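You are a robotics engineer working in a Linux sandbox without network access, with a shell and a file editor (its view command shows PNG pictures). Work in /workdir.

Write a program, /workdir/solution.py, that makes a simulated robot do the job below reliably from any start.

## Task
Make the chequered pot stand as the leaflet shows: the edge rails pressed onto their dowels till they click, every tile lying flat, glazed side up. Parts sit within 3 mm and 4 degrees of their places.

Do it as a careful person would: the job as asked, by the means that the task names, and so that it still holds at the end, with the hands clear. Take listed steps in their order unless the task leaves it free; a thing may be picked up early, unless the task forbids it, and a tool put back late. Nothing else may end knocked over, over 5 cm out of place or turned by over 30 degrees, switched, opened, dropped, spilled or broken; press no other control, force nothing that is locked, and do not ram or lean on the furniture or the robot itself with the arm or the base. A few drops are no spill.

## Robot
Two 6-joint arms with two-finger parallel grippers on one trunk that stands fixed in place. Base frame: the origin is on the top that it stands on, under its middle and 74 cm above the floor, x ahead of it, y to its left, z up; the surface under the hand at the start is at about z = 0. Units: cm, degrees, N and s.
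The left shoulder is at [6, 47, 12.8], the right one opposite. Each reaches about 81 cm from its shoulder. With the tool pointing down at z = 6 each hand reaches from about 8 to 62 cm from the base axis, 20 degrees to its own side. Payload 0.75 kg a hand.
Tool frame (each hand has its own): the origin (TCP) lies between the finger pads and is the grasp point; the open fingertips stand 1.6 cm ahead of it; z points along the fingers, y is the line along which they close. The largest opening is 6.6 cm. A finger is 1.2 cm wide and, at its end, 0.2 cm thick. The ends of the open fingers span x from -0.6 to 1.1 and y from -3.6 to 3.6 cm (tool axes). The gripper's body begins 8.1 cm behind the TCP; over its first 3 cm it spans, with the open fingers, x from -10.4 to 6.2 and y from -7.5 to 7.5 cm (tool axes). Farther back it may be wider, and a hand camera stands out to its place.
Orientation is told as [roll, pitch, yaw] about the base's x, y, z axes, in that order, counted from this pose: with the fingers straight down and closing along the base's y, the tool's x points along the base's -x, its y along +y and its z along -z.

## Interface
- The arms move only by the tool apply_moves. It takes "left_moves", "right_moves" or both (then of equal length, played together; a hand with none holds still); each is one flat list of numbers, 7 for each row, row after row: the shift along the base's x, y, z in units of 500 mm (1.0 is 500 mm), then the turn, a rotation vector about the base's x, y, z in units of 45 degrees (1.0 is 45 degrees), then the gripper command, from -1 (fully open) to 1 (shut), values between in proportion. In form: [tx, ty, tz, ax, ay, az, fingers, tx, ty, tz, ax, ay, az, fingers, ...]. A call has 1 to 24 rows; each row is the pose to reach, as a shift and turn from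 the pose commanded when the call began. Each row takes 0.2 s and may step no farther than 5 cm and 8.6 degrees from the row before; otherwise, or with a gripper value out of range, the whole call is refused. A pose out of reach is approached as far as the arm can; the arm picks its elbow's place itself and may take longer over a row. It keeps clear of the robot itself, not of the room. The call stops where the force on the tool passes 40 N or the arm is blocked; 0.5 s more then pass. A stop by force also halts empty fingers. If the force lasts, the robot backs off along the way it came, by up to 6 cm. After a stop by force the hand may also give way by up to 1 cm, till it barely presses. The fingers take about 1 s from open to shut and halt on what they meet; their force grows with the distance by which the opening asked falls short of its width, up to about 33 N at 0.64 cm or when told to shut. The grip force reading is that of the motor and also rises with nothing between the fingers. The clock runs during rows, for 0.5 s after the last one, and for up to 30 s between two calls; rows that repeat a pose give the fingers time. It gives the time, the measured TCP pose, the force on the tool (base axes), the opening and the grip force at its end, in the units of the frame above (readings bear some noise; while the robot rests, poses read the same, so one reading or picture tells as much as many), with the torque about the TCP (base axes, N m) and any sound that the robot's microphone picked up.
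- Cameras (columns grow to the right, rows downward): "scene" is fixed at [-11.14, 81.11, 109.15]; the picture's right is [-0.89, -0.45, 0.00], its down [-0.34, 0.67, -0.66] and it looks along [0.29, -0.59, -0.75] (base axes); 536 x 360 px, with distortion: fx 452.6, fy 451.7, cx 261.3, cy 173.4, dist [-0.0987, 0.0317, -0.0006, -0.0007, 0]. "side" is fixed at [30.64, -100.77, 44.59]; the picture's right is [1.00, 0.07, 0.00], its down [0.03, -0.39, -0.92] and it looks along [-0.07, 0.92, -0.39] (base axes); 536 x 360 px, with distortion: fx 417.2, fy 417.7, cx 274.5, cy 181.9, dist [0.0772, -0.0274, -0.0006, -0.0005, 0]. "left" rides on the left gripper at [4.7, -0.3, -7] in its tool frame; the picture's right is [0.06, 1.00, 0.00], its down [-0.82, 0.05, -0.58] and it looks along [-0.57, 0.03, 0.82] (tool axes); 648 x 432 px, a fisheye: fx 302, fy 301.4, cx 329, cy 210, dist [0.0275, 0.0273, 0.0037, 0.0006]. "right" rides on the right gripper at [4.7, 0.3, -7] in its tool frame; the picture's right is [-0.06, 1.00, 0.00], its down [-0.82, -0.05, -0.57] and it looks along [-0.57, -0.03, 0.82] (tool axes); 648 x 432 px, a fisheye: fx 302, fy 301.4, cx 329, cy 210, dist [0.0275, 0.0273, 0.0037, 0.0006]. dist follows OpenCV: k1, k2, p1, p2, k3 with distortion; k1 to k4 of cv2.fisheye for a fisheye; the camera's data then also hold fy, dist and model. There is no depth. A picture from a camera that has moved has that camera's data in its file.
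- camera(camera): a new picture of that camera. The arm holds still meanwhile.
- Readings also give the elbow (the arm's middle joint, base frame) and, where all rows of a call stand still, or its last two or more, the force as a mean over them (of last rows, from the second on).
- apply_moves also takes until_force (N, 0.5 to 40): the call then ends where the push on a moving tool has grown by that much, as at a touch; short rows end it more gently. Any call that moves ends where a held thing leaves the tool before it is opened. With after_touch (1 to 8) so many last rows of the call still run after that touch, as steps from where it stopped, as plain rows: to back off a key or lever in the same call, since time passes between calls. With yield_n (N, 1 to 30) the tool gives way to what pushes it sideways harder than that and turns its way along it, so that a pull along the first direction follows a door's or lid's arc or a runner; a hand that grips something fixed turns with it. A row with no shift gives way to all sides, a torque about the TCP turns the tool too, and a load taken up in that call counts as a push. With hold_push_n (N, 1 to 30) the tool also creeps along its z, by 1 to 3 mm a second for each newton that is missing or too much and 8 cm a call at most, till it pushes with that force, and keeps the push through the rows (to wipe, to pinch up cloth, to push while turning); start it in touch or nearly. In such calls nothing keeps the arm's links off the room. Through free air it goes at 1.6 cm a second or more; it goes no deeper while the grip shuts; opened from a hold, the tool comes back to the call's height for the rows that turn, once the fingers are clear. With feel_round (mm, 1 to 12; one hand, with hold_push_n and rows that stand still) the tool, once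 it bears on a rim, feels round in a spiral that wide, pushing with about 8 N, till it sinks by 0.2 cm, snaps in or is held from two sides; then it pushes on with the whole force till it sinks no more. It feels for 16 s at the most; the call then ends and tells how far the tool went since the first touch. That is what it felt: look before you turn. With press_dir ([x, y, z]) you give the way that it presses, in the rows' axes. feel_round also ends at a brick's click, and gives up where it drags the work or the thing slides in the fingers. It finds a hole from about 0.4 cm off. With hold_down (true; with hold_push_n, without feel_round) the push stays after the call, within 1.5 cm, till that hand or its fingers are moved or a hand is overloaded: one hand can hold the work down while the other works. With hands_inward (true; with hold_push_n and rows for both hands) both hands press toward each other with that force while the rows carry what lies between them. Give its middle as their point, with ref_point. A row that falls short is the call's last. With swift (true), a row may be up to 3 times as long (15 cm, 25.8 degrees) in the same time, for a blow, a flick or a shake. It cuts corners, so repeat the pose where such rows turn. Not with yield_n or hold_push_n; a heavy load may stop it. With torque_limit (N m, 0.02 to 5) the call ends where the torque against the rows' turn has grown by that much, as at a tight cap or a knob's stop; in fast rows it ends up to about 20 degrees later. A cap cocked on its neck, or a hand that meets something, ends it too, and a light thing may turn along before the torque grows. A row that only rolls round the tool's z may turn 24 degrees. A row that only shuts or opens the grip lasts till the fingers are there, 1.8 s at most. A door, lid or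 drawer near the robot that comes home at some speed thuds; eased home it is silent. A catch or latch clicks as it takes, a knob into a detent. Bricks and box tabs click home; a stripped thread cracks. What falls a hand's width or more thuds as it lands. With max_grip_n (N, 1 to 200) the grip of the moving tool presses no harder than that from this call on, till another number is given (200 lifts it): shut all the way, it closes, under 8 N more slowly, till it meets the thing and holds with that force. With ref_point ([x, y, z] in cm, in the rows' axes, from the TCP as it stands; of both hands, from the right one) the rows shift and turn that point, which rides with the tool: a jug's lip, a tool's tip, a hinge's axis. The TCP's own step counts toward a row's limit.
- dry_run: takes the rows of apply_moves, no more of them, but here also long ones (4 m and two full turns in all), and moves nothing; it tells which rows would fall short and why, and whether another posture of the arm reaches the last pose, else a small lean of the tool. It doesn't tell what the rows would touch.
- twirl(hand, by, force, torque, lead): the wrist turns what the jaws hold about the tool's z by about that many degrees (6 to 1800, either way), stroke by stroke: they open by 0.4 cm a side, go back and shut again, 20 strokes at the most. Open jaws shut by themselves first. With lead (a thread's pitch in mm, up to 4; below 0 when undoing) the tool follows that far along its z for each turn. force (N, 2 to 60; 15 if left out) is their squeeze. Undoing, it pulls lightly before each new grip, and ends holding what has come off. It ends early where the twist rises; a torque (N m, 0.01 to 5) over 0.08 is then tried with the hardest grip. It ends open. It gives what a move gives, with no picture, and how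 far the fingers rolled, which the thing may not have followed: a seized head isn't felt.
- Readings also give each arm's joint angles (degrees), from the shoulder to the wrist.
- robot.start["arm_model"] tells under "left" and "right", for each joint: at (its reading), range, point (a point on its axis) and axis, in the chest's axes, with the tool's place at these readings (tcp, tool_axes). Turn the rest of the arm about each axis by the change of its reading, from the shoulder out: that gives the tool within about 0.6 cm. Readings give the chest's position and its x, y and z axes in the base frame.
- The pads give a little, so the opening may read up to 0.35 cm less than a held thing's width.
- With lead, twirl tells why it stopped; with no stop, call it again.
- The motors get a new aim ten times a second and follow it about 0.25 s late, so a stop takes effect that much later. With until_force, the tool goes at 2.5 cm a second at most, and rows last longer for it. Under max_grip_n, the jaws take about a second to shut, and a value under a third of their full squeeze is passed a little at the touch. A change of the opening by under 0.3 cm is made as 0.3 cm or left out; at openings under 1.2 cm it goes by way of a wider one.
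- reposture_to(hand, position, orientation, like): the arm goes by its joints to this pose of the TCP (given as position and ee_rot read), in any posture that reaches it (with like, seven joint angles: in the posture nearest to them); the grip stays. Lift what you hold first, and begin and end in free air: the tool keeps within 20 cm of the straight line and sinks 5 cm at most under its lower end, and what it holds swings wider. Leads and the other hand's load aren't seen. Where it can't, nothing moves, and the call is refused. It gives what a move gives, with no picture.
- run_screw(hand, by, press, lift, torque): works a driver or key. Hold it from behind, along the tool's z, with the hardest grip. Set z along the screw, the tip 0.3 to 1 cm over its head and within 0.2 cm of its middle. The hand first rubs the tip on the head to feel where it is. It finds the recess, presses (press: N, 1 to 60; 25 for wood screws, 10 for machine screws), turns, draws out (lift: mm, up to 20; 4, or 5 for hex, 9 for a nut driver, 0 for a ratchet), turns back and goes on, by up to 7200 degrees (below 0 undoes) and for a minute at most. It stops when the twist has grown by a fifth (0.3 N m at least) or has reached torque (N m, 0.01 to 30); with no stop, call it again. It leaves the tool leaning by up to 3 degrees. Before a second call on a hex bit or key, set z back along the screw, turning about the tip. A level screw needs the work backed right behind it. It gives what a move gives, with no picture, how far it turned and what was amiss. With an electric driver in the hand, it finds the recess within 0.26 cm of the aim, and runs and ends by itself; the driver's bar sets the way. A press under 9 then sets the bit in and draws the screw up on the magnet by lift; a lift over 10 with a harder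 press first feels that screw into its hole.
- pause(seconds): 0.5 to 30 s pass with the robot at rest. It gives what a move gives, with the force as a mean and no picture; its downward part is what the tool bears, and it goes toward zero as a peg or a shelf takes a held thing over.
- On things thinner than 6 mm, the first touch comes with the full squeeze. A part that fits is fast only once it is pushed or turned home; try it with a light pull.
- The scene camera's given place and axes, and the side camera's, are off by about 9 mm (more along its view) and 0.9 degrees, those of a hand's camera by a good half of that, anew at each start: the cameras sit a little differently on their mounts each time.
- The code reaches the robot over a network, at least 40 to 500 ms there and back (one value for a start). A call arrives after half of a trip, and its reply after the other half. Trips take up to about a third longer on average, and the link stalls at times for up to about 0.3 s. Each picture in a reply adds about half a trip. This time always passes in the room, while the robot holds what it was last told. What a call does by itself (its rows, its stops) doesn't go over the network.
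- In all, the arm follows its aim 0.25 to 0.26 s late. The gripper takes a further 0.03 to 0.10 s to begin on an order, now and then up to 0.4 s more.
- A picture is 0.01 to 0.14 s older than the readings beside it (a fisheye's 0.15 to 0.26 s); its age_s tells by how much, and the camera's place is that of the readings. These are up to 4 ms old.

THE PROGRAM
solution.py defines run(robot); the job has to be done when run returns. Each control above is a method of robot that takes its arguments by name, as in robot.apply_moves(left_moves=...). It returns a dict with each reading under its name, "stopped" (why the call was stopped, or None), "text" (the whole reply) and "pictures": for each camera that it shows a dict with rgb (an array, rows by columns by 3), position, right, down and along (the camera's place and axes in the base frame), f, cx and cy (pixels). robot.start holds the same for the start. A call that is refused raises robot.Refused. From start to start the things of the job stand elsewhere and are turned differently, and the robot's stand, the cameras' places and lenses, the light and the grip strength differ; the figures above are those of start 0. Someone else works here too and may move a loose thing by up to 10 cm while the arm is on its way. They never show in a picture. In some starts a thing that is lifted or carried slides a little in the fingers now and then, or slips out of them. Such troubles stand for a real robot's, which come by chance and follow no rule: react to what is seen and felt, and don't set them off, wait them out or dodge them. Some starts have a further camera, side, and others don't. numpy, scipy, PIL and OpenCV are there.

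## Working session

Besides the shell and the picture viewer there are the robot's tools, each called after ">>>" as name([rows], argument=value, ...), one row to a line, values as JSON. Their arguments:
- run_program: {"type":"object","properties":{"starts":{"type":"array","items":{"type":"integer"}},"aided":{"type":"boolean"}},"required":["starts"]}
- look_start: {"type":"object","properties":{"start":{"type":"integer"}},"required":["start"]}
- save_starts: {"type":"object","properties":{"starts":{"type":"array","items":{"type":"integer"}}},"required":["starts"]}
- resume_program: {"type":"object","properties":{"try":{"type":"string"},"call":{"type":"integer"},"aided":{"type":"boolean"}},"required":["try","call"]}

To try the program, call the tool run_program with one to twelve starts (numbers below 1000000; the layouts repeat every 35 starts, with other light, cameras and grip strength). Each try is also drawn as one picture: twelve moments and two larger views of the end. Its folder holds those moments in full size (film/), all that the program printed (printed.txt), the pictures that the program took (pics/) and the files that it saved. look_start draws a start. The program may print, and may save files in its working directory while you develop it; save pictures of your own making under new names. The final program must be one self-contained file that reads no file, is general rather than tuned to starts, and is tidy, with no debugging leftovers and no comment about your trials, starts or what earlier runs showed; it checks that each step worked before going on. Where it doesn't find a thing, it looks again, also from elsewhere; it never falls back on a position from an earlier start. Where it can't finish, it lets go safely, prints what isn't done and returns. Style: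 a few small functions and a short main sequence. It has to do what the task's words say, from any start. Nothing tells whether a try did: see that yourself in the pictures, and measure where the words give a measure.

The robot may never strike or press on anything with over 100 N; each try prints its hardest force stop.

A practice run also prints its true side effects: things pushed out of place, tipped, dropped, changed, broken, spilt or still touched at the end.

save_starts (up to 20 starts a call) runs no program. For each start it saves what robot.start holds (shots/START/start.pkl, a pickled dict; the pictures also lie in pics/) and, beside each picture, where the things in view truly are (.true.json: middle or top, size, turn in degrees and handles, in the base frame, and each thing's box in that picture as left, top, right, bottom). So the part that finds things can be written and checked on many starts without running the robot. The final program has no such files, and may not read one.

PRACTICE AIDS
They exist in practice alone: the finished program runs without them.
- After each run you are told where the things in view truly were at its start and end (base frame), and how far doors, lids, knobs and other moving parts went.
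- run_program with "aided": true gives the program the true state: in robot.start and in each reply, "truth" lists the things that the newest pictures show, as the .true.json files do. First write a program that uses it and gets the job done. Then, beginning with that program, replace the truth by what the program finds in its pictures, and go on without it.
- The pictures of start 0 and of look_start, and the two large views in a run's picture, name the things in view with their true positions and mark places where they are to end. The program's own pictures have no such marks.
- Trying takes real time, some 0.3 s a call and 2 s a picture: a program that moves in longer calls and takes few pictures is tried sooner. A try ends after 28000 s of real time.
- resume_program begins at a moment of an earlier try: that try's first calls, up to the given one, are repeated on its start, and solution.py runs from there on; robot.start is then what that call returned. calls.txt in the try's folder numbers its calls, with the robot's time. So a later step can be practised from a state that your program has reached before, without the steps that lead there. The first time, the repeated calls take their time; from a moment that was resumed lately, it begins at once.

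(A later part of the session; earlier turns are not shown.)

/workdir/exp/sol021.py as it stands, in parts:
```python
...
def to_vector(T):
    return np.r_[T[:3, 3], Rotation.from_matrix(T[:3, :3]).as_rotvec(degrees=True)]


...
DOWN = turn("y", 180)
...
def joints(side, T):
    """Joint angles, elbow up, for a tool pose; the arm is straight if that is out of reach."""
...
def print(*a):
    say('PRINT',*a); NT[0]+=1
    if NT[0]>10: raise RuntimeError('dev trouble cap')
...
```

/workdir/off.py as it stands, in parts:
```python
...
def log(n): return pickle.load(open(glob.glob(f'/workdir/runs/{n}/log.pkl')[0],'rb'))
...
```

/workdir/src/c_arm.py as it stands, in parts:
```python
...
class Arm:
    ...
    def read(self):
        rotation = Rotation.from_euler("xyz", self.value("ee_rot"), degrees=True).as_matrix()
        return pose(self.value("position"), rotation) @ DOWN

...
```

>>> run_program(starts=[5,6,7,8,24,28], aided=true)

```text
start 5: the program ran to its end; ended at 1179 s after 563 calls; force stops 0; side effects: none; picture: runs/023_start5/film.png
truly, at the start (base frame, cm): blue tile middle [18.6, 29.6, 1.7], turned 137.0 degrees; green tile middle [33.2, 37.2, 1.5], turned -26.0 degrees; blue tile middle [21.6, -25.7, 1.8], turned -162.0 degrees; green tile middle [22.2, -42.3, 1.8], turned 35.0 degrees; blue tile middle [35.6, 29.1, 1.8], turned -165.0 degrees; green tile middle [34.2, -49.9, 1.8], turned -78.0 degrees; blue tile middle [35.4, -38.2, 1.8], turned 41.0 degrees; green tile middle [21.7, -0.7, 1.8], turned -7.0 degrees; blue tile middle [31.0, 13.4, 1.8], turned 86.0 degrees; green tile middle [33.8, -27.4, 1.8], turned -74.0 degrees; blue tile middle [10.4, -25.7, 0.6], turned 62.0 degrees; green tile middle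 [20.2, 8.1, 1.8], turned 65.0 degrees; long edge rail middle [41.5, 22.8, 1.8], turned -90.0 degrees; long edge rail middle [47.0, 22.8, 1.8], turned -90.0 degrees; short edge rail middle [41.5, -37.0, 1.8], turned 0.0 degrees; short edge rail middle [47.0, -37.0, 1.8], turned 0.0 degrees
truly, at the end (base frame, cm): blue tile middle [36.9, -2.1, 3.4], turned -90.0 degrees; green tile middle [36.9, 3.2, 3.4], turned -179.0 degrees; blue tile middle [31.7, -7.3, 3.4], turned -180.0 degrees; green tile middle [31.8, -12.5, 3.4], turned 90.0 degrees; blue tile middle [42.1, 3.3, 3.4], turned -180.0 degrees; green tile middle [42.1, -12.3, 3.4], turned 0.0 degrees; blue tile middle [42.2, -7.1, 3.4], turned 90.0 degrees; green tile middle [36.9, -7.2, 3.4], turned 0.0 degrees; blue tile middle [31.7, 3.2, 3.4], turned 90.0 degrees; green tile middle [42.1, -2.0, 3.4], turned 1.0 degrees; blue tile middle [37.0, -12.4, 3.4], turned 0.0 degrees; green tile middle [31.7, -2.0, 3.4], turned 1.0 degrees; long edge rail middle [45.8, -4.6, 3.4], turned 90.0 degrees; long edge rail middle [28.0, -4.7, 3.4], turned -90.0 degrees; short edge rail middle [36.9, 6.9, 3.4], turned 90.0 degrees; short edge rail middle [37.0, -16.1, 3.4], turned 90.0 degrees

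start 6: the program ran to its end; ended at 978 s after 508 calls; force stops 0; side effects: none; picture: runs/023_start6/film.png
truly, at the start (base frame, cm): blue tile middle [21.3, 6.5, 1.8], turned 173.0 degrees; green tile middle [34.9, 35.6, 1.8], turned -46.0 degrees; blue tile middle [12.1, -17.0, 0.6], turned -67.0 degrees; green tile middle [12.9, -31.7, 0.6], turned -13.0 degrees; blue tile middle [31.3, 24.6, 1.8], turned 90.0 degrees; green tile middle [36.8, -51.3, 1.4], turned 116.0 degrees; blue tile middle [34.7, -39.7, 1.8], turned -160.0 degrees; green tile middle [8.2, 24.0, 0.6], turned -3.0 degrees; blue tile middle [32.5, 15.5, 1.8], turned -91.0 degrees; green tile middle [32.5, -29.5, 1.8], turned -92.0 degrees; blue tile middle [22.6, -22.8, 1.8], turned 174.0 degrees; green tile middle [11.8, 13.7, 0.6], turned -177.0 degrees; long edge rail middle [41.5, 22.8, 1.8], turned -90.0 degrees; long edge rail middle [47.0, 22.8, 1.8], turned -90.0 degrees; short edge rail middle [41.5, -37.0, 1.8], turned 0.0 degrees; short edge rail middle [47.0, -37.0, 1.8], turned 0.0 degrees
truly, at the end (base frame, cm): blue tile middle [42.0, 3.1, 3.4], turned 179.0 degrees; green tile middle [31.4, -1.9, 3.4], turned -91.0 degrees; blue tile middle [41.8, -7.2, 3.4], turned -91.0 degrees; green tile middle [36.6, -7.2, 3.4], turned -1.0 degrees; blue tile middle [31.5, 3.3, 3.4], turned 89.0 degrees; green tile middle [41.7, -12.4, 3.4], turned 178.0 degrees; blue tile middle [36.5, -12.4, 3.4], turned -91.0 degrees; green tile middle [41.8, -2.0, 3.4], turned 89.0 degrees; blue tile middle [36.6, -2.0, 3.4], turned -91.0 degrees; green tile middle [31.3, -12.3, 3.4], turned -91.0 degrees; blue tile middle [31.3, -7.1, 3.4], turned 179.0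 degrees; green tile middle [36.7, 3.2, 3.4], turned -91.0 degrees; long edge rail middle [27.7, -4.4, 3.4], turned -91.0 degrees; long edge rail middle [45.5, -4.7, 3.4], turned -91.0 degrees; short edge rail middle [36.8, 6.9, 3.4], turned 89.0 degrees; short edge rail middle [36.5, -16.1, 3.4], turned 89.0 degrees

start 7: the program ran to its end; ended at 393 s after 210 calls; force stops 0; side effects: none; picture: runs/023_start7/film.png
truly, at the start (base frame, cm): blue tile middle [18.5, 33.7, 1.7], turned 137.0 degrees; green tile middle [34.8, 42.5, 1.8], turned -34.0 degrees; blue tile middle [16.3, -13.1, 1.2], turned 109.0 degrees; green tile middle [15.0, -22.5, 0.6], turned 6.0 degrees; blue tile middle [32.5, 33.5, 1.8], turned -87.0 degrees; green tile middle [32.5, -35.5, 1.8], turned -89.0 degrees; blue tile middle [35.2, -26.6, 1.8], turned 77.0 degrees; green tile middle [25.0, 43.5, 1.8], turned -155.0 degrees; blue tile middle [32.5, 25.5, 1.8], turned -91.0 degrees; green tile middle [32.5, -19.5, 1.8], turned -92.0 degrees; blue tile middle [20.6, -40.5, 1.7], turned -108.0 degrees; green tile middle [20.9, 15.7, 1.8], turned -125.0 degrees; long edge rail middle [41.5, 32.8, 1.8], turned -90.0 degrees; long edge rail middle [47.0, 32.8, 1.8], turned -90.0 degrees; short edge rail middle [41.5, -27.0, 1.8], turned 0.0 degrees; short edge rail middle [47.0, -27.0, 1.8], turned 0.0 degrees
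truly, at the end (base frame, cm): blue tile middle [18.4, 33.7, 1.6], turned 137.0 degrees; green tile middle [34.8, 42.5, 1.8], turned -34.0 degrees; blue tile middle [16.3, -13.1, 1.2], turned 109.0 degrees; green tile middle [15.0, -22.5, 0.6], turned 6.0 degrees; blue tile middle [32.5, 33.5, 1.8], turned -87.0 degrees; green tile middle [32.5, -35.5, 1.8], turned -89.0 degrees; blue tile middle [35.2, -26.6, 1.8], turned 77.0 degrees; green tile middle [25.0, 43.5, 1.8], turned -155.0 degrees; blue tile middle [32.5, 25.5, 1.8], turned -91.0 degrees; green tile middle [32.5, -19.5, 1.8], turned -92.0 degrees; blue tile middle [20.6, -40.5, 1.6], turned -107.0 degrees; green tile middle [20.9, 15.7, 1.8], turned -125.0 degrees; long edge rail middle [43.7, 5.4, 3.4], turned -90.0 degrees; long edge rail middle [25.9, 5.3, 3.4], turned -90.0 degrees; short edge rail middle [41.5, -27.0, 1.8], turned 0.0 degrees; short edge rail middle [47.0, -27.0, 1.8], turned 0.0 degrees

start 8: the program ran to its end; ended at 939 s after 494 calls; force stops 0; side effects: none; picture: runs/023_start8/film.png
truly, at the start (base frame, cm): blue tile middle [16.9, 33.6, 1.3], turned 66.0 degrees; green tile middle [35.5, 32.1, 1.8], turned 177.0 degrees; blue tile middle [27.8, -37.6, 1.8], turned 146.0 degrees; green tile middle [23.4, -49.4, 1.8], turned 83.0 degrees; blue tile middle [32.5, 23.5, 1.8], turned -87.0 degrees; green tile middle [34.9, -49.8, 1.8], turned -120.0 degrees; blue tile middle [35.4, -41.1, 1.8], turned -172.0 degrees; green tile middle [22.4, 1.5, 1.8], turned 108.0 degrees; blue tile middle [32.5, 15.5, 1.8], turned -91.0 degrees; green tile middle [32.5, -29.5, 1.8], turned -92.0 degrees; blue tile middle [11.4, -25.3, 0.6], turned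 -160.0 degrees; green tile middle [25.6, 37.4, 1.4], turned -176.0 degrees; long edge rail middle [41.5, 22.8, 1.8], turned -90.0 degrees; long edge rail middle [47.0, 22.8, 1.8], turned -90.0 degrees; short edge rail middle [41.5, -37.0, 1.8], turned 0.0 degrees; short edge rail middle [47.0, -37.0, 1.8], turned 0.0 degrees
truly, at the end (base frame, cm): blue tile middle [42.1, 2.9, 3.4], turned 180.0 degrees; green tile middle [36.9, 2.9, 3.4], turned 90.0 degrees; blue tile middle [36.8, -12.7, 3.4], turned 179.0 degrees; green tile middle [31.6, -12.7, 3.4], turned 179.0 degrees; blue tile middle [36.9, -2.3, 3.4], turned 180.0 degrees; green tile middle [42.0, -12.7, 3.4], turned -90.0 degrees; blue tile middle [42.1, -7.6, 3.4], turned -90.0 degrees; green tile middle [36.8, -7.5, 3.4], turned 89.0 degrees; blue tile middle [31.7, 3.0, 3.4], turned -90.0 degrees; green tile middle [42.0, -2.4, 3.4], turned 0.0 degrees; blue tile middle [31.6, -7.5, 3.4], turned 180.0 degrees; green tile middle [31.7, -2.2, 3.4], turned 90.0 degrees; long edge rail middle [28.0, -4.8, 3.4], turned -90.0 degrees; long edge rail middle [45.8, -5.0, 3.4], turned -90.0 degrees; short edge rail middle [36.9, 6.6, 3.4], turned 90.0 degrees; short edge rail middle [36.8, -16.4, 3.4], turned 90.0 degrees

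start 24: the program ran to its end; ended at 999 s after 541 calls; force stops 0; side effects: none; picture: runs/023_start24/film.png
truly, at the start (base frame, cm): blue tile middle [12.2, 27.7, 0.6], turned 79.0 degrees; green tile middle [32.7, 41.7, 1.6], turned -91.0 degrees; blue tile middle [16.3, -23.5, 1.3], turned 133.0 degrees; green tile middle [24.0, -36.9, 1.8], turned -10.0 degrees; blue tile middle [32.5, 28.5, 1.8], turned -87.0 degrees; green tile middle [35.4, -40.4, 1.8], turned -80.0 degrees; blue tile middle [32.5, -32.5, 1.8], turned -87.0 degrees; green tile middle [22.3, 0.1, 1.8], turned 61.0 degrees; blue tile middle [32.5, 20.5, 1.8], turned -91.0 degrees; green tile middle [35.9, -22.0, 1.8], turned -34.0 degrees; blue tile middle [11.1, -33.2, 0.6], turned -135.0 degrees; green tile middle [7.2, 10.8, 0.6], turned -122.0 degrees; long edge rail middle [41.5, 27.8, 1.8], turned -90.0 degrees; long edge rail middle [47.0, 27.8, 1.8], turned -90.0 degrees; short edge rail middle [41.5, -32.0, 1.8], turned 0.0 degrees; short edge rail middle [47.0, -32.0, 1.8], turned 0.0 degrees
truly, at the end (base frame, cm): blue tile middle [41.9, 8.2, 3.4], turned 1.0 degrees; green tile middle [41.9, 3.0, 3.4], turned -179.0 degrees; blue tile middle [42.0, -2.2, 3.4], turned 1.0 degrees; green tile middle [42.1, -7.4, 3.4], turned 91.0 degrees; blue tile middle [36.8, 2.9, 3.4], turned -179.0 degrees; green tile middle [36.8, -2.3, 3.4], turned 1.0 degrees; blue tile middle [31.6, -2.4, 3.4], turned -89.0 degrees; green tile middle [36.6, 8.1, 3.4], turned 91.0 degrees; blue tile middle [31.4, 8.1, 3.4], turned -89.0 degrees; green tile middle [31.7, -7.6, 3.4], turned 1.0 degrees; blue tile middle [36.9, -7.6, 3.4], turned -179.0 degrees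; green tile middle [31.5, 2.8, 3.4], turned -89.0 degrees; long edge rail middle [45.7, 0.4, 3.4], turned -89.0 degrees; long edge rail middle [27.9, 0.1, 3.4], turned -89.0 degrees; short edge rail middle [37.0, -11.2, 3.4], turned 91.0 degrees; short edge rail middle [36.6, 11.8, 3.4], turned 91.0 degrees

start 28: the program ran to its end; ended at 1390 s after 667 calls; force stops 0; side effects: none; picture: runs/023_start28/film.png
truly, at the start (base frame, cm): blue tile middle [4.5, 28.4, 0.6], turned 74.0 degrees; green tile middle [32.5, 31.5, 1.8], turned -86.0 degrees; blue tile middle [20.1, -7.1, 1.8], turned -155.0 degrees; green tile middle [19.2, -29.3, 1.8], turned -81.0 degrees; blue tile middle [32.5, 23.5, 1.8], turned -87.0 degrees; green tile middle [33.9, -50.5, 1.6], turned -128.0 degrees; blue tile middle [31.7, -40.2, 1.8], turned 25.0 degrees; green tile middle [24.8, 29.7, 1.8], turned -141.0 degrees; blue tile middle [32.5, 15.5, 1.8], turned -91.0 degrees; green tile middle [32.5, -29.5, 1.8], turned -92.0 degrees; blue tile middle [20.9, -44.8, 1.8], turned 68.0 degrees; green tile middle [16.9, 16.8, 1.3], turned -15.0 degrees; long edge rail middle [41.5, 22.8, 1.8], turned -90.0 degrees; long edge rail middle [47.0, 22.8, 1.8], turned -90.0 degrees; short edge rail middle [41.5, -37.0, 1.8], turned 0.0 degrees; short edge rail middle [47.0, -37.0, 1.8], turned 0.0 degrees
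truly, at the end (base frame, cm): blue tile middle [41.9, 2.7, 3.4], turned 1.0 degrees; green tile middle [31.5, -2.6, 3.4], turned -179.0 degrees; blue tile middle [36.9, -13.0, 3.4], turned -179.0 degrees; green tile middle [42.1, -12.9, 3.4], turned -89.0 degrees; blue tile middle [31.5, 2.6, 3.4], turned -89.0 degrees; green tile middle [36.8, -7.8, 3.4], turned 1.0 degrees; blue tile middle [31.6, -7.9, 3.4], turned 91.0 degrees; green tile middle [36.6, 2.6, 3.4], turned -179.0 degrees; blue tile middle [36.7, -2.5, 3.4], turned -89.0 degrees; green tile middle [31.7, -13.1, 3.4], turned -89.0 degrees; blue tile middle [41.9, -7.6, 3.4], turned 1.0 degrees; green tile middle [41.9, -2.5, 3.4], turned 91.0 degrees; long edge rail middle [45.7, -5.0, 3.4], turned -89.0 degrees; long edge rail middle [27.9, -5.3, 3.4], turned -89.0 degrees; short edge rail middle [36.6, 6.3, 3.4], turned 91.0 degrees; short edge rail middle [36.9, -16.7, 3.4], turned 91.0 degrees
```

```bash
cd /workdir; cp solution.py exp/sol023.py; for s in 7; do echo "== $s"; grep '^\[' runs/023_start$s/out.txt | cut -c1-140; done; for s in 5 6 8 24 28; do echo "== $s"; grep '^\[' runs/023_start$s/out.txt | grep -E 'PRINT|look_round|survey|NUDGED|stopped|reach|pop|False' | cut -c1-130; done
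```

```text
== 7
[25 47.6] calib 0.41 8 [37.14  5.16  0.11] (array([ 0.44,  0.2 ,  0.14, -3.61,  0.97,  2.67, -0.09,  0.88,  0.1 ]), 0.94) (array([ 0.56, -0.
[46 92.3] survey {'blue': 6, 'green': 6, 'long': 2, 'short': 2}
[46 92.3] JOB left long [47.15 32.9   1.7 ] tilt 1 -> [-8.9  0. ] lean 10 x 0.6
[56 114.5]   held pic 24 tilt was 1 [ 0.23  0.01  0.22  0.58 -0.44  0.15] bite 0.9 1.7
[62 128.1]   lined [ 0.01  0.03  0.01 -0.02 -0.02  0.19]
[67 133.4]   sink True steps 5 depth 0.7 [ 0.01 -0.29 -0.79] [-2.5  5.3  3.2]
[73 138.8]   inspect pic 27 [ 0.01 -0.05  0.44 -0.01 -1.13 -0.5 ] truth long  [28.1, 5.0, 3.5] yaw -90.0 tilt 0
[82 153.4]    !! snap 
[83 155.0]   pressed 0 1 [0.4, 1.0, 24.3]
[83 155.0] JOB left long [41.63 32.87  1.85] tilt 0 -> [8.9 0. ] lean 20 x 0.9
[89 168.2] PRINT Setback: the long rail isn't where it was.
[92 173.0]  look_round left [42. 34. 45.] {'blue': 6, 'green': 6, 'long': 1, 'short': 2}
[92 173.0] JOB left long [47.69 32.58  1.6 ] tilt 1 -> [8.9 0. ] lean 20 x 0.9
[101 188.1]   held pic 33 tilt was 1 [ 0.1   0.   -0.03 -0.2  -0.05 -0.12] bite 0.65 1.7
[110 210.4]   lined [ 0.01 -0.02  0.04  0.11  0.01 -0.23]
[117 217.7]   sink True steps 7 depth 0.7 [-0.19  0.47 -0.65] [ 5.9 -7.2  5.7]
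[123 223.3]   inspect pic 36 [-0.19  0.06  0.83  0.01  2.05 -0.09] truth long  [45.8, 5.2, 3.5] yaw -89.0 tilt 0
[123 223.3] PRINT Setback: the long rail isn't on its dowels.
[128 230.6]  look_round left [46.  6. 45.] {'blue': 6, 'green': 6, 'long': 1, 'short': 2}
[128 230.6] JOB left long [45.92  5.25  3.64] tilt 3 -> [8.9 0. ] lean 20 x 0.9
[135 244.3]    !! snap 
[136 245.5] PRINT Setback: the fingers missed the long rail.
[142 253.9]  look_round left [46.  6. 45.] {'blue': 6, 'green': 6, 'long': 1, 'short': 2}
[142 253.9] JOB left long [45.8   5.25  3.55] tilt 3 -> [8.9 0. ] lean 20 x 5.9
[150 270.2]    !! None stopped in row 3 (left hand): the held thing left the tool; the commanded pose is now the measured one
[150 270.2] PRINT Setback: stopped in row 3 (left hand): the held thing left the tool; the commanded pose is now the measured one.
[155 277.5]  look_round left [46. 11. 45.] {'blue': 6, 'green': 6, 'long': 1, 'short': 2}
[155 277.5] JOB left long [45.7   5.32  3.62] tilt 4 -> [8.9 0. ] lean 10 x 3.1
[163 293.9]    !! None stopped in row 4 (left hand): the held thing left the tool; the commanded pose is now the measured one
[163 293.9] PRINT Setback: stopped in row 4 (left hand): the held thing left the tool; the commanded pose is now the measured one.
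[168 301.2]  look_round left [46.  8. 45.] {'blue': 6, 'green': 6, 'long': 1, 'short': 2}
[168 301.2] JOB right long [45.14  5.51  3.61] tilt 4 -> [8.9 0. ] lean 28 x 6.1
[177 322.5] PRINT Setback: the fingers missed the long rail.
[182 330.0]  look_round right [45. -0. 45.] {'blue': 6, 'green': 6, 'long': 1, 'short': 2}
[182 330.0] JOB left long [44.74  5.53  3.54] tilt 2 -> [8.9 0. ] lean 28 x 1.1
[191 352.4]    !! None stopped in row 5 (left hand): the held thing left the tool; the commanded pose is now the measured one
[191 352.4] PRINT Setback: stopped in row 5 (left hand): the held thing left the tool; the commanded pose is now the measured one.
[197 360.8]  look_round left [45.  6. 45.] {'blue': 6, 'green': 6, 'long': 1, 'short': 2}
[197 360.8] JOB right long [44.17  5.6   3.55] tilt 4 -> [8.9 0. ] lean 20 x 5.9
[207 385.0] PRINT Setback: the fingers missed the long rail.
[207 385.0] PRINT Giving up: the work doesn't get on.
[210 392.7] PRINT Not done: 6 x blue tile not fitted, 6 x green tile not fitted, 1 x long rail not fitted, 2 x short rail not fitted.
[210 392.7] END cpu 23
== 5
[42 93.0] survey {'blue': 6, 'green': 6, 'long': 2, 'short': 2}
[183 404.3]    !! None stopped in row 11 (right hand): the held thing left the tool; the commanded pose is now the measured one
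[183 404.3] PRINT Setback: stopped in row 11 (right hand): the held thing left the tool; the commanded pose is now the measured on
[189 419.4]  look_round right [ 38. -19.  45.] {'blue': 6, 'green': 6, 'long': 0, 'short': 1}
[563 1178.9] PRINT All rails have clicked and all tiles lie flat.
== 6
[42 91.6] survey {'blue': 6, 'green': 6, 'long': 2, 'short': 2}
[508 977.9] PRINT All rails have clicked and all tiles lie flat.
== 8
[42 88.9] survey {'blue': 6, 'green': 6, 'long': 2, 'short': 2}
[494 938.6] PRINT All rails have clicked and all tiles lie flat.
== 24
[42 86.4] survey {'blue': 6, 'green': 6, 'long': 2, 'short': 2}
[541 999.4] PRINT All rails have clicked and all tiles lie flat.
== 28
[42 100.7] survey {'blue': 6, 'green': 6, 'long': 2, 'short': 2}
[87 186.7]   sink False steps 27 depth 0.7 [ 0.04 -0.12 -0.2 ] [  9.  -13.6  11.8]
[121 241.5]   sink False steps 25 depth 0.7 [ 0.04 -0.   -0.09] [  4.6 -11.3  12.2]
[160 308.3]   sink False steps 27 depth 0.7 [-0.17 -0.09 -0.38] [11.6 -9.  11.3]
[161 309.9] PRINT Setback: the long rail doesn't go onto its dowels.
[172 331.2]  look_round left [27. -5. 45.] {'blue': 6, 'green': 6, 'long': 2, 'short': 2}
[667 1389.5] PRINT All rails have clicked and all tiles lie flat.
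```

```bash
cd /workdir; grep '^\[' runs/023_start28/out.txt | sed -n '1,32p' | cut -c1-170;  python3 - <<'E'
exec(open('/workdir/off.py').read())
for e in log('023_start28'):
    if 52<=e['call']<=90 and e['tag']=='play':
        print(e['call'],e['where'][-12:],to_vector(e['tool']@DOWN),e['reply']['left_force'],(joints(1,e['aim'])-joints(1,e['read'])).round(1))
E
```

```text
[21 47.2] calib 0.37 8 [37.34 -5.08 -0.69] (array([ 0.43,  0.18,  0.04, -3.67, -0.27,  3.54, -0.27,  0.74,  0.1 ]), 0.92) (array([-0.25, -0.34, -0.02,  1.64, -3.06, -3.66
[42 100.7] survey {'blue': 6, 'green': 6, 'long': 2, 'short': 2}
[42 100.7] JOB left long [42.02 22.76  1.73] tilt 1 -> [-8.9  0. ] lean 20 x 0.9
[52 126.7]   held pic 22 tilt was 1 [0.21 0.03 0.25 0.44 0.09 0.19] bite 0.93 1.7
[57 139.2]   held changed pic 24 [ 0.2   0.   -0.   -0.    1.03  0.25]
[60 149.9]   lined [ 0.    0.06 -0.03  0.25  0.05  0.04]
[87 186.7]   sink False steps 27 depth 0.7 [ 0.04 -0.12 -0.2 ] [  9.  -13.6  11.8]
[90 189.7]   held changed pic 25 [-0.02  0.    0.1   0.26  1.25 -0.35]
[96 207.4]   lined [-0.05 -0.02 -0.09  0.09  0.24  0.01]
[121 241.5]   sink False steps 25 depth 0.7 [ 0.04 -0.   -0.09] [  4.6 -11.3  12.2]
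[124 244.6]   held changed pic 27 [-0.17  0.    0.06  0.09  0.29 -0.27]
[133 272.0]   lined [-0.18 -0.13 -0.01  0.08 -0.05 -0.15]
[160 308.3]   sink False steps 27 depth 0.7 [-0.17 -0.09 -0.38] [11.6 -9.  11.3]
[161 309.9] PRINT Setback: the long rail doesn't go onto its dowels.
[172 331.2]  look_round left [27. -5. 45.] {'blue': 6, 'green': 6, 'long': 2, 'short': 2}
[172 331.2] JOB right long [32.46 -5.1   3.85] tilt 0 -> [8.9 0. ] lean 10 x 0.6
[182 357.2]   held pic 33 tilt was 1 [ 0.09 -0.   -0.01  0.05 -1.   -0.67] bite 0.68 1.7
[193 388.5]   lined [-0.07  0.07  0.18  0.11 -0.15 -0.01]
[202 400.8]   sink True steps 9 depth 0.7 [ 0.13 -0.25 -0.48] [-8.  -2.6  3.1]
[208 407.9]   inspect pic 36 [-0.13 -0.02  0.32 -0.   -1.1   0.16] truth long  [45.7, -5.2, 3.5] yaw -89.0 tilt 0
[219 429.8]    !! snap 
[220 432.0]   pressed 0 1 [-3.0, -5.3, 28.2]
[220 432.0] JOB left long [47.54 22.69  1.8 ] tilt 0 -> [-8.9  0. ] lean 20 x 0.9
[230 456.6]   held pic 39 tilt was 2 [ 0.21  0.04  0.14 -0.15 -0.07  0.27] bite 0.82 1.7
[237 476.7]   lined [ 0.02  0.03  0.03  0.04 -0.14 -0.28]
[256 502.6]   sink True steps 19 depth 0.7 [ 0.03  0.67 -0.71] [ 1.4 -6.2  3.9]
[262 509.9]   inspect pic 42 [ 0.23  0.05 -0.06 -0.06 -0.04 -0.2 ] truth long  [27.9, -5.3, 3.5] yaw -90.0 tilt 0
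[269 525.6]    !! snap 
[270 527.6]   pressed 0 2 [-3.0, 7.4, 15.8]
[270 527.6] JOB right short [ 46.89 -37.29   1.62] tilt 1 -> [  0.  -11.5] lean 20 x 0.9
[280 551.7]   held pic 45 tilt was 1 [ 0.03 -0.   -0.05 -0.21 -0.13 -0.06] bite 0.63 1.7
[286 567.9]   lined [-0.01 -0.02 -0.02  0.1   0.02  0.04]
53 line_up [ 28.55  -4.32   9.19 -14.94  15.83  88.01] [2.5, -2.9, 4.0] [-0.  -0.5  1.6  0.6 -2.4 -0.7]
55 line_up [ 28.43  -4.13   6.38 -14.89  14.86  88.16] [1.9, -3.4, 2.8] [-0.1 -0.3  1.2  1.  -2.3 -0.9]
56 line_up [ 28.47  -4.53   6.25 -16.01  15.27  88.14] [0.9, 0.1, 3.2] [-0.3 -0.6  1.6  1.2 -2.2 -1.3]
58 ne_up>settle [ 28.63  -4.71   5.99 -15.74  14.55  87.73] [2.2, -2.8, 3.3] [-0.1 -0.5  1.7  1.1 -2.1 -1.1]
59 ne_up>settle [ 28.33  -4.54   5.91 -15.19  14.65  87.61] [1.8, -2.9, 3.6] [-0.2 -0.4  1.3  0.8 -2.1 -0.8]
60 ne_up>settle [ 28.47  -4.56   5.94 -15.19  14.35  87.84] [0.8, -0.6, 2.4] [-0.1 -0.5  1.5  1.1 -2.4 -1.1]
61 sink>sink [ 28.4   -4.65   5.56 -15.01  14.72  88.  ] [1.0, -1.6, 11.1] [-0.1  0.2  1.5  0.7 -2.2 -1. ]
62 sink>sink [ 28.41  -4.66   5.56 -14.95  14.94  87.97] [-2.3, 3.8, 9.2] [-0.2  0.2  1.7  0.5 -2.3 -0.9]
63 sink>sink [ 28.42  -4.65   5.56 -15.03  15.01  87.96] [0.8, -3.3, 10.9] [-0.2  0.2  1.8  0.4 -2.2 -1. ]
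64 sink>sink [ 28.42  -4.65   5.56 -15.03  15.01  87.96] [4.5, -7.5, 14.0] [-0.3  0.   2.   0.5 -2.3 -1.1]
65 sink>sink [ 28.41  -4.64   5.55 -15.43  15.22  87.85] [5.5, -13.1, 13.3] [-0.5 -0.1  2.2  0.4 -1.9 -1.1]
66 sink>sink [ 28.4   -4.61   5.53 -15.58  15.36  87.74] [6.2, -16.5, 11.8] [-0.6 -0.4  2.5  0.3 -1.8 -1.1]
67 sink>sink [ 28.35  -4.37   5.5  -15.49  15.43  87.55] [6.2, -16.1, 12.5] [-0.7 -0.3  2.3  0.2 -1.7 -0.9]
68 sink>sink [ 28.36  -4.37   5.5  -15.58  15.5   87.54] [-2.4, -3.2, 8.2] [-0.6  0.3  1.4  0.  -1.2 -0.7]
69 sink>sink [ 28.35  -4.35   5.51 -15.1   15.37  87.54] [-8.0, 10.6, 6.8] [-0.5  0.5  1.   0.  -1.6 -0.6]
70 sink>sink [ 28.37  -4.41   5.5  -14.68  15.17  87.45] [-7.8, 14.6, 8.4] [-0.5  0.6  0.9  0.1 -2.  -0.5]
71 sink>sink [ 28.45  -4.5    5.48 -14.67  15.03  87.46] [-7.5, 14.2, 8.1] [-0.3  0.7  0.8  0.2 -2.  -0.4]
72 sink>sink [ 28.53  -4.57   5.48 -14.68  15.02  87.56] [-7.2, 13.1, 9.6] [ 0.   0.5  1.1  0.1 -2.2 -0.2]
73 sink>sink [ 28.54  -4.57   5.48 -14.82  14.87  87.58] [-1.9, 9.3, 10.8] [ 0.2  0.3  1.4  0.3 -2.3 -0.1]
74 sink>sink [ 28.54  -4.59   5.49 -14.82  14.87  87.58] [-4.4, 12.9, 8.9] [ 0.1  0.4  1.2  0.3 -2.2 -0.2]
75 sink>sink [ 28.54  -4.61   5.48 -14.82  14.87  87.58] [-3.9, 8.4, 10.1] [-0.   0.4  1.2  0.3 -2.1 -0.3]
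76 sink>sink [ 28.55  -4.62   5.48 -14.82  14.87  87.58] [-3.4, 7.5, 8.7] [-0.1  0.4  1.2  0.4 -2.1 -0.4]
77 sink>sink [ 28.54  -4.61   5.47 -14.91  14.94  87.58] [3.5, -7.1, 14.8] [ 0.   0.1  1.8  0.3 -2.3 -0.3]
78 sink>sink [ 28.54  -4.61   5.47 -15.37  14.92  87.6 ] [7.6, -11.4, 13.2] [ 0.1 -0.1  2.1  0.4 -2.  -0.3]
79 sink>sink [ 28.5   -4.54   5.45 -15.63  14.98  87.7 ] [9.0, -15.4, 11.1] [ 0.2 -0.3  2.3  0.4 -1.8 -0.3]
80 sink>sink [ 28.49  -4.54   5.45 -15.63  14.83  87.82] [-1.0, 3.9, 6.0] [ 0.1  0.2  1.5  0.6 -1.5 -0.5]
81 sink>sink [ 28.47  -4.54   5.46 -15.16  14.7   87.91] [-4.7, 12.9, 7.2] [ 0.1  0.5  1.1  0.6 -1.8 -0.6]
82 sink>sink [ 28.51  -4.7    5.44 -14.76  14.65  87.9 ] [-5.9, 14.3, 9.2] [ 0.1  0.4  1.2  0.6 -2.2 -0.7]
83 sink>sink [ 28.51  -4.71   5.44 -14.83  14.58  87.91] [-3.6, 11.1, 7.1] [ 0.3  0.2  1.5  0.6 -2.3 -0.5]
84 sink>sink [ 28.51  -4.7    5.44 -14.9   14.5   87.92] [5.4, -1.6, 14.1] [ 0.5  0.1  1.8  0.7 -2.4 -0.3]
85 sink>sink [ 28.5   -4.71   5.43 -14.98  14.42  87.93] [5.8, -3.6, 13.6] [ 0.7 -0.1  2.1  0.7 -2.6 -0.1]
86 sink>sink [ 28.5   -4.71   5.42 -15.29  14.41  87.95] [7.3, -7.8, 14.5] [ 0.5 -0.3  2.4  0.9 -2.3 -0.5]
87 sink>sink [ 28.49  -4.71   5.42 -15.69  14.61  87.94] [9.0, -13.6, 11.8] [ 0.3 -0.4  2.4  0.9 -1.9 -0.6]
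88  [ 28.03  -4.48   6.1  -15.57  14.73  87.62] [4.0, -8.9, -3.3] [ 0.  -3.   1.6  0.8 -2.3 -0.6]
89 line_up [ 28.1   -4.37   7.59 -13.68  14.3   88.53] [-5.5, 10.0, -2.2] [-0.3 -0.9  0.3  0.7 -1.5 -0.7]
```

```bash
cd /workdir; cat > /tmp/g.py <<'E'
exec(open('/workdir/off.py').read())
import re
def nums(s): return np.array([float(x) for x in re.findall(r'-?\d+\.?\d*',s)])
for f in sorted(glob.glob('runs/02[0-9]_start*/out.txt')):
    L=[l for l in open(f) if l.startswith('[')]
    if not any('JOB' in l for l in L): continue
    lg=log(f.split('/')[1]); kind=None
    for l in L:
        if 'JOB' in l: kind=l.split()[4]; arm=l.split()[3]; job=l.split('lean')[1].strip(); first=True
        if kind not in('long','short'): continue
        if 'held pic' in l: h=nums(l.split('tilt was')[1])[1:7]
        if 'held changed' in l: h=h+nums(l.split('pic')[1])[1:7]
        if 'sink' in l and first:
            first=False; c=int(l[1:].split()[0]); e=[e for e in lg if e['tag']=='play' and e['call']==c][0]
            n=nums(l.split('steps')[1]); off=n[2:5]; ax=e['tool'][:2,0]/np.linalg.norm(e['tool'][:2,0])
            print(f.split('/')[1][1:],arm[0],kind[0],job.ljust(9),'held x,z,pitch',h[[0,2,4]],l.split()[3][0],int(n[0]),'along',round(-off[:2]@ax,2),'across',round(off[0]*ax[1]-off[1]*ax[0],2),'z',off[2])
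E
python3 /tmp/g.py | sort -k3,3 -s
```

```text
20_start0 l l 20 x 0.9  held x,z,pitch [-0.01  0.4   2.09] T 3 along 0.13 across 0.08 z -0.5
20_start0 l l 28 x 6.1  held x,z,pitch [ 0.09 -0.11 -2.66] T 12 along -0.01 across -0.06 z -0.61
20_start2 l l 0 x 0.3   held x,z,pitch [ 0.05  0.09 -0.3 ] T 8 along 0.01 across 0.0 z -0.68
20_start2 l l 20 x 3.4  held x,z,pitch [-0.17  0.08 -0.06] T 2 along 0.02 across 0.03 z -0.63
20_start4 l l 10 x 0.6  held x,z,pitch [ 0.    0.1  -0.52] T 1 along 0.04 across -0.02 z -0.59
20_start4 l l 20 x 0.9  held x,z,pitch [0.05 0.15 0.08] T 2 along 0.05 across 0.01 z -0.54
21_start1 l l 10 x 0.6  held x,z,pitch [ 0.07 -0.03  0.23] T 1 along 0.09 across -0.14 z -0.46
21_start1 l l 20 x 0.9  held x,z,pitch [ 0.16 -0.08  0.33] T 18 along 0.47 across 0.08 z -0.66
21_start3 l l 10 x 0.6  held x,z,pitch [ 0.05  0.07 -0.06] T 19 along 0.41 across 0.34 z -0.55
21_start3 l l 28 x 3.6  held x,z,pitch [ 0.   -0.05 -1.44] T 10 along 0.02 across 0.13 z -0.46
21_start5 l l 20 x 0.9  held x,z,pitch [ 0.01 -0.07  0.11] T 1 along 0.07 across 0.02 z -0.64
21_start5 l l 28 x 6.1  held x,z,pitch [-0.01  0.64  2.91] T 1 along -0.06 across 0.06 z -0.42
23_start24 l l 0 x 0.3   held x,z,pitch [ 0.06 -0.07 -0.06] T 4 along 0.32 across 0.11 z -0.6
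23_start24 l l 20 x 3.4  held x,z,pitch [-0.06  0.23  1.12] T 1 along 0.02 across 0.08 z -0.53
23_start28 l l 20 x 0.9  held x,z,pitch [0.41 0.25 1.12] F 27 along -0.12 across -0.04 z -0.2
23_start28 r l 10 x 0.6  held x,z,pitch [ 0.09 -0.01 -1.  ] T 9 along 0.25 across 0.13 z -0.48
23_start28 l l 20 x 0.9  held x,z,pitch [ 0.21  0.14 -0.07] T 19 along 0.67 across -0.03 z -0.71
23_start5 l l 20 x 0.9  held x,z,pitch [-0.05  0.12 -0.01] T 2 along 0.02 across -0.0 z -0.64
23_start5 l l 28 x 6.1  held x,z,pitch [0.04 0.31 0.63] T 1 along -0.07 across 0.05 z -0.59
23_start6 l l 20 x 0.9  held x,z,pitch [ 0.2  -0.1   0.63] T 19 along 0.7 across -0.06 z -0.72
23_start6 l l 20 x 5.9  held x,z,pitch [ 0.06 -0.21 -3.75] T 3 along 0.15 across 0.02 z -0.8
23_start7 l l 10 x 0.6  held x,z,pitch [ 0.23  0.22 -0.44] T 5 along 0.29 across 0.01 z -0.79
23_start7 l l 20 x 0.9  held x,z,pitch [ 0.1  -0.03 -0.05] T 7 along 0.47 across 0.19 z -0.65
23_start8 l l 20 x 0.9  held x,z,pitch [0.04 0.01 0.72] T 3 along 0.26 across 0.05 z -0.7
23_start8 l l 20 x 5.9  held x,z,pitch [-0.09  0.13  0.86] T 6 along 0.1 across 0.07 z -0.77
20_start0 r s 20 x 0.9  held x,z,pitch [ 0.09  0.04 -0.14] T 5 along 0.07 across 0.02 z -0.66
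20_start0 l s 20 x 0.9  held x,z,pitch [-0.02  0.72  3.64] F 30 along 0.35 across 0.08 z -0.37
20_start0 l s 20 x 0.9  held x,z,pitch [-0.02  0.18  0.32] F 27 along 0.02 across -0.27 z -0.37
20_start0 l s 10 x 0.6  held x,z,pitch [0.14 0.26 3.04] T 2 along -0.05 across 0.03 z -0.43
20_start2 r s 20 x 0.9  held x,z,pitch [ 0.09 -0.1  -0.17] T 3 along 0.02 across -0.02 z -0.44
20_start2 l s 0 x 0.3   held x,z,pitch [-0.01  0.14  0.38] T 2 along -0.05 across 0.01 z -0.68
20_start4 r s 10 x 0.6  held x,z,pitch [ 0.1  -0.02 -0.29] T 3 along 0.06 across 0.02 z -0.64
20_start4 l s 20 x 0.9  held x,z,pitch [-0.04  0.04 -0.6 ] T 1 along -0.07 across 0.04 z -0.65
21_start1 r s 10 x 0.6  held x,z,pitch [ 0.03 -0.07  0.1 ] T 3 along -0.01 across 0.01 z -0.82
21_start1 l s 20 x 0.9  held x,z,pitch [0.06 0.2  2.16] T 2 along -0.07 across 0.01 z -0.77
21_start3 r s 20 x 0.9  held x,z,pitch [ 0.12  0.12 -0.22] T 7 along 0.1 across -0.05 z -0.63
21_start3 r s 28 x 3.1  held x,z,pitch [0.27 0.05 1.02] T 2 along 0.13 across -0.07 z -0.58
21_start5 r s 20 x 0.9  held x,z,pitch [ 0.12 -0.12 -0.03] T 3 along -0.05 across -0.02 z -0.93
21_start5 r s 28 x 3.1  held x,z,pitch [ 0.22 -0.02  0.59] T 3 along 0.17 across -0.0 z -0.9
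23_start24 r s 20 x 0.9  held x,z,pitch [0.14 0.07 0.13] T 3 along -0.01 across -0.02 z -0.95
23_start24 l s 0 x 0.3   held x,z,pitch [ 0.15 -0.17 -1.12] T 1 along 0.03 across 0.05 z -0.53
23_start28 r s 20 x 0.9  held x,z,pitch [ 0.03 -0.05 -0.13] T 3 along 0.01 across -0.02 z -0.85
23_start28 r s 28 x 3.1  held x,z,pitch [0.19 0.06 0.86] T 2 along -0.02 across -0.02 z -0.51
23_start5 r s 20 x 0.9  held x,z,pitch [0.08 0.06 0.02] T 5 along 0.07 across -0.04 z -0.63
23_start5 r s 28 x 3.1  held x,z,pitch [ 0.04  0.14 -1.62] T 3 along 0.15 across 0.02 z -0.84
23_start6 r s 20 x 0.9  held x,z,pitch [-0.1   0.19 -0.24] T 1 along -0.03 across -0.01 z -0.72
23_start6 r s 28 x 3.1  held x,z,pitch [ 0.18 -0.12  1.97] T 3 along 0.07 across 0.01 z -0.52
23_start8 r s 20 x 0.9  held x,z,pitch [ 0.05  0.02 -0.47] T 3 along -0.08 across -0.0 z -0.78
23_start8 r s 28 x 3.1  held x,z,pitch [ 0.15 -0.03  0.77] T 7 along 0.06 across -0.06 z -0.45
```

```bash
cd /workdir; cat exp/showheld.py; python3 exp/showheld.py 023_start28 22 24
```

```text
exec(open('/workdir/off.py').read())
P=pics(sys.argv[1]); ims=[]
for k in map(int,sys.argv[2:]):
    e=P[k]; v=logview(e); sc=scene_of(e['scene']); arm=sc.active
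    im=None
    if arm.held:
        see_held(arm,v); p=in_fingers(arm,v)[0]
        ed=v.in_sight(lambda eye:part_edges(p.kind,eye))(p.pose); im=draw(v,p.pose,ed,1.4,None,(0,255,255))
    hid=in_fingers(arm,v)+sc.loose
    T,s=measure_board(v,sc.board,sc.fitted,(1,1,.3,.8,.8,2),hid)
    placed=[Part(p.kind,T@p.pose) for p in sc.fitted]
    ed=v.in_sight(lambda eye:board_edges(sc.fitted,eye),placed+hid)(T)
    f,out,sure=v.find_edges(T,ed,3); px=v.project(T,ed.points); ok=(sure>.3)&(np.linalg.norm(f-px,axis=1)<1.4)
    im=draw(v,T,ed[ok],1.4,im,(0,255,0)); draw(v,T,ed[~ok],1.4,im,(255,0,0))
    print(k,round(s,2),len(ed),{n:(int(ok[ed.names==n].sum()),int((ed.names==n).sum())) for n in set(ed.names)},difference(T,sc.board))
    ims.append(im)
sheet(ims,2,'/workdir/v/a.png')Traceback (most recent call last):
  File "/workdir/exp/showheld.py", line 13, in <module>
    f,out,sure=v.find_edges(T,ed,3); px=v.project(T,ed.points); ok=(sure>.3)&(np.linalg.norm(f-px,axis=1)<1.4)
               ~~~~~~~~~~~~^^^^^^^^
  File "<string>", line 196, in find_edges
  File "<string>", line 140, in sample
ValueError: cannot reshape array of size 0 into shape (0,newaxis,2)
```

View /workdir/v/a.png

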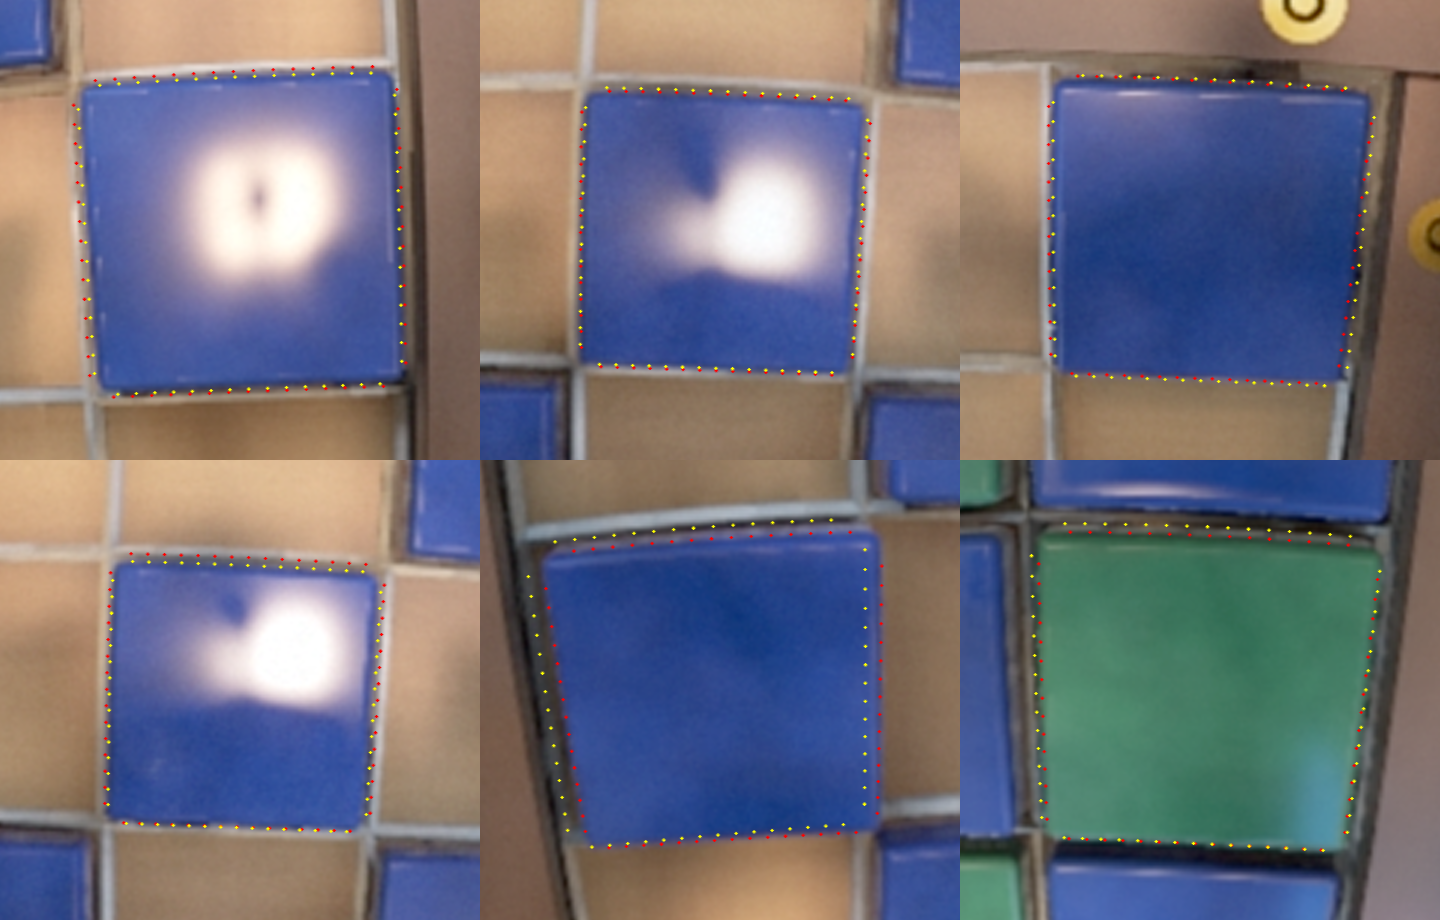

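```bash
cd /workdir; sed -i 's/^    f,out,sure=v.find_edges/    if not len(ed): ims.append(im); continue\n    f,out,sure=v.find_edges/' exp/showheld.py; sed -i 's/1\.4,None/1.2,None/; s/ed\[ok\],1\.4/ed[ok],1.2/; s/ed\[~ok\],1\.4/ed[~ok],1.2/' exp/showheld.py; python3 exp/showheld.py 023_start28 22 24
```

```text
24 0.77 110 {np.str_('wood'): (5, 5), np.str_('rib'): (79, 105)} [-0.   -0.    0.01  0.06 -0.19 -0.01]
```

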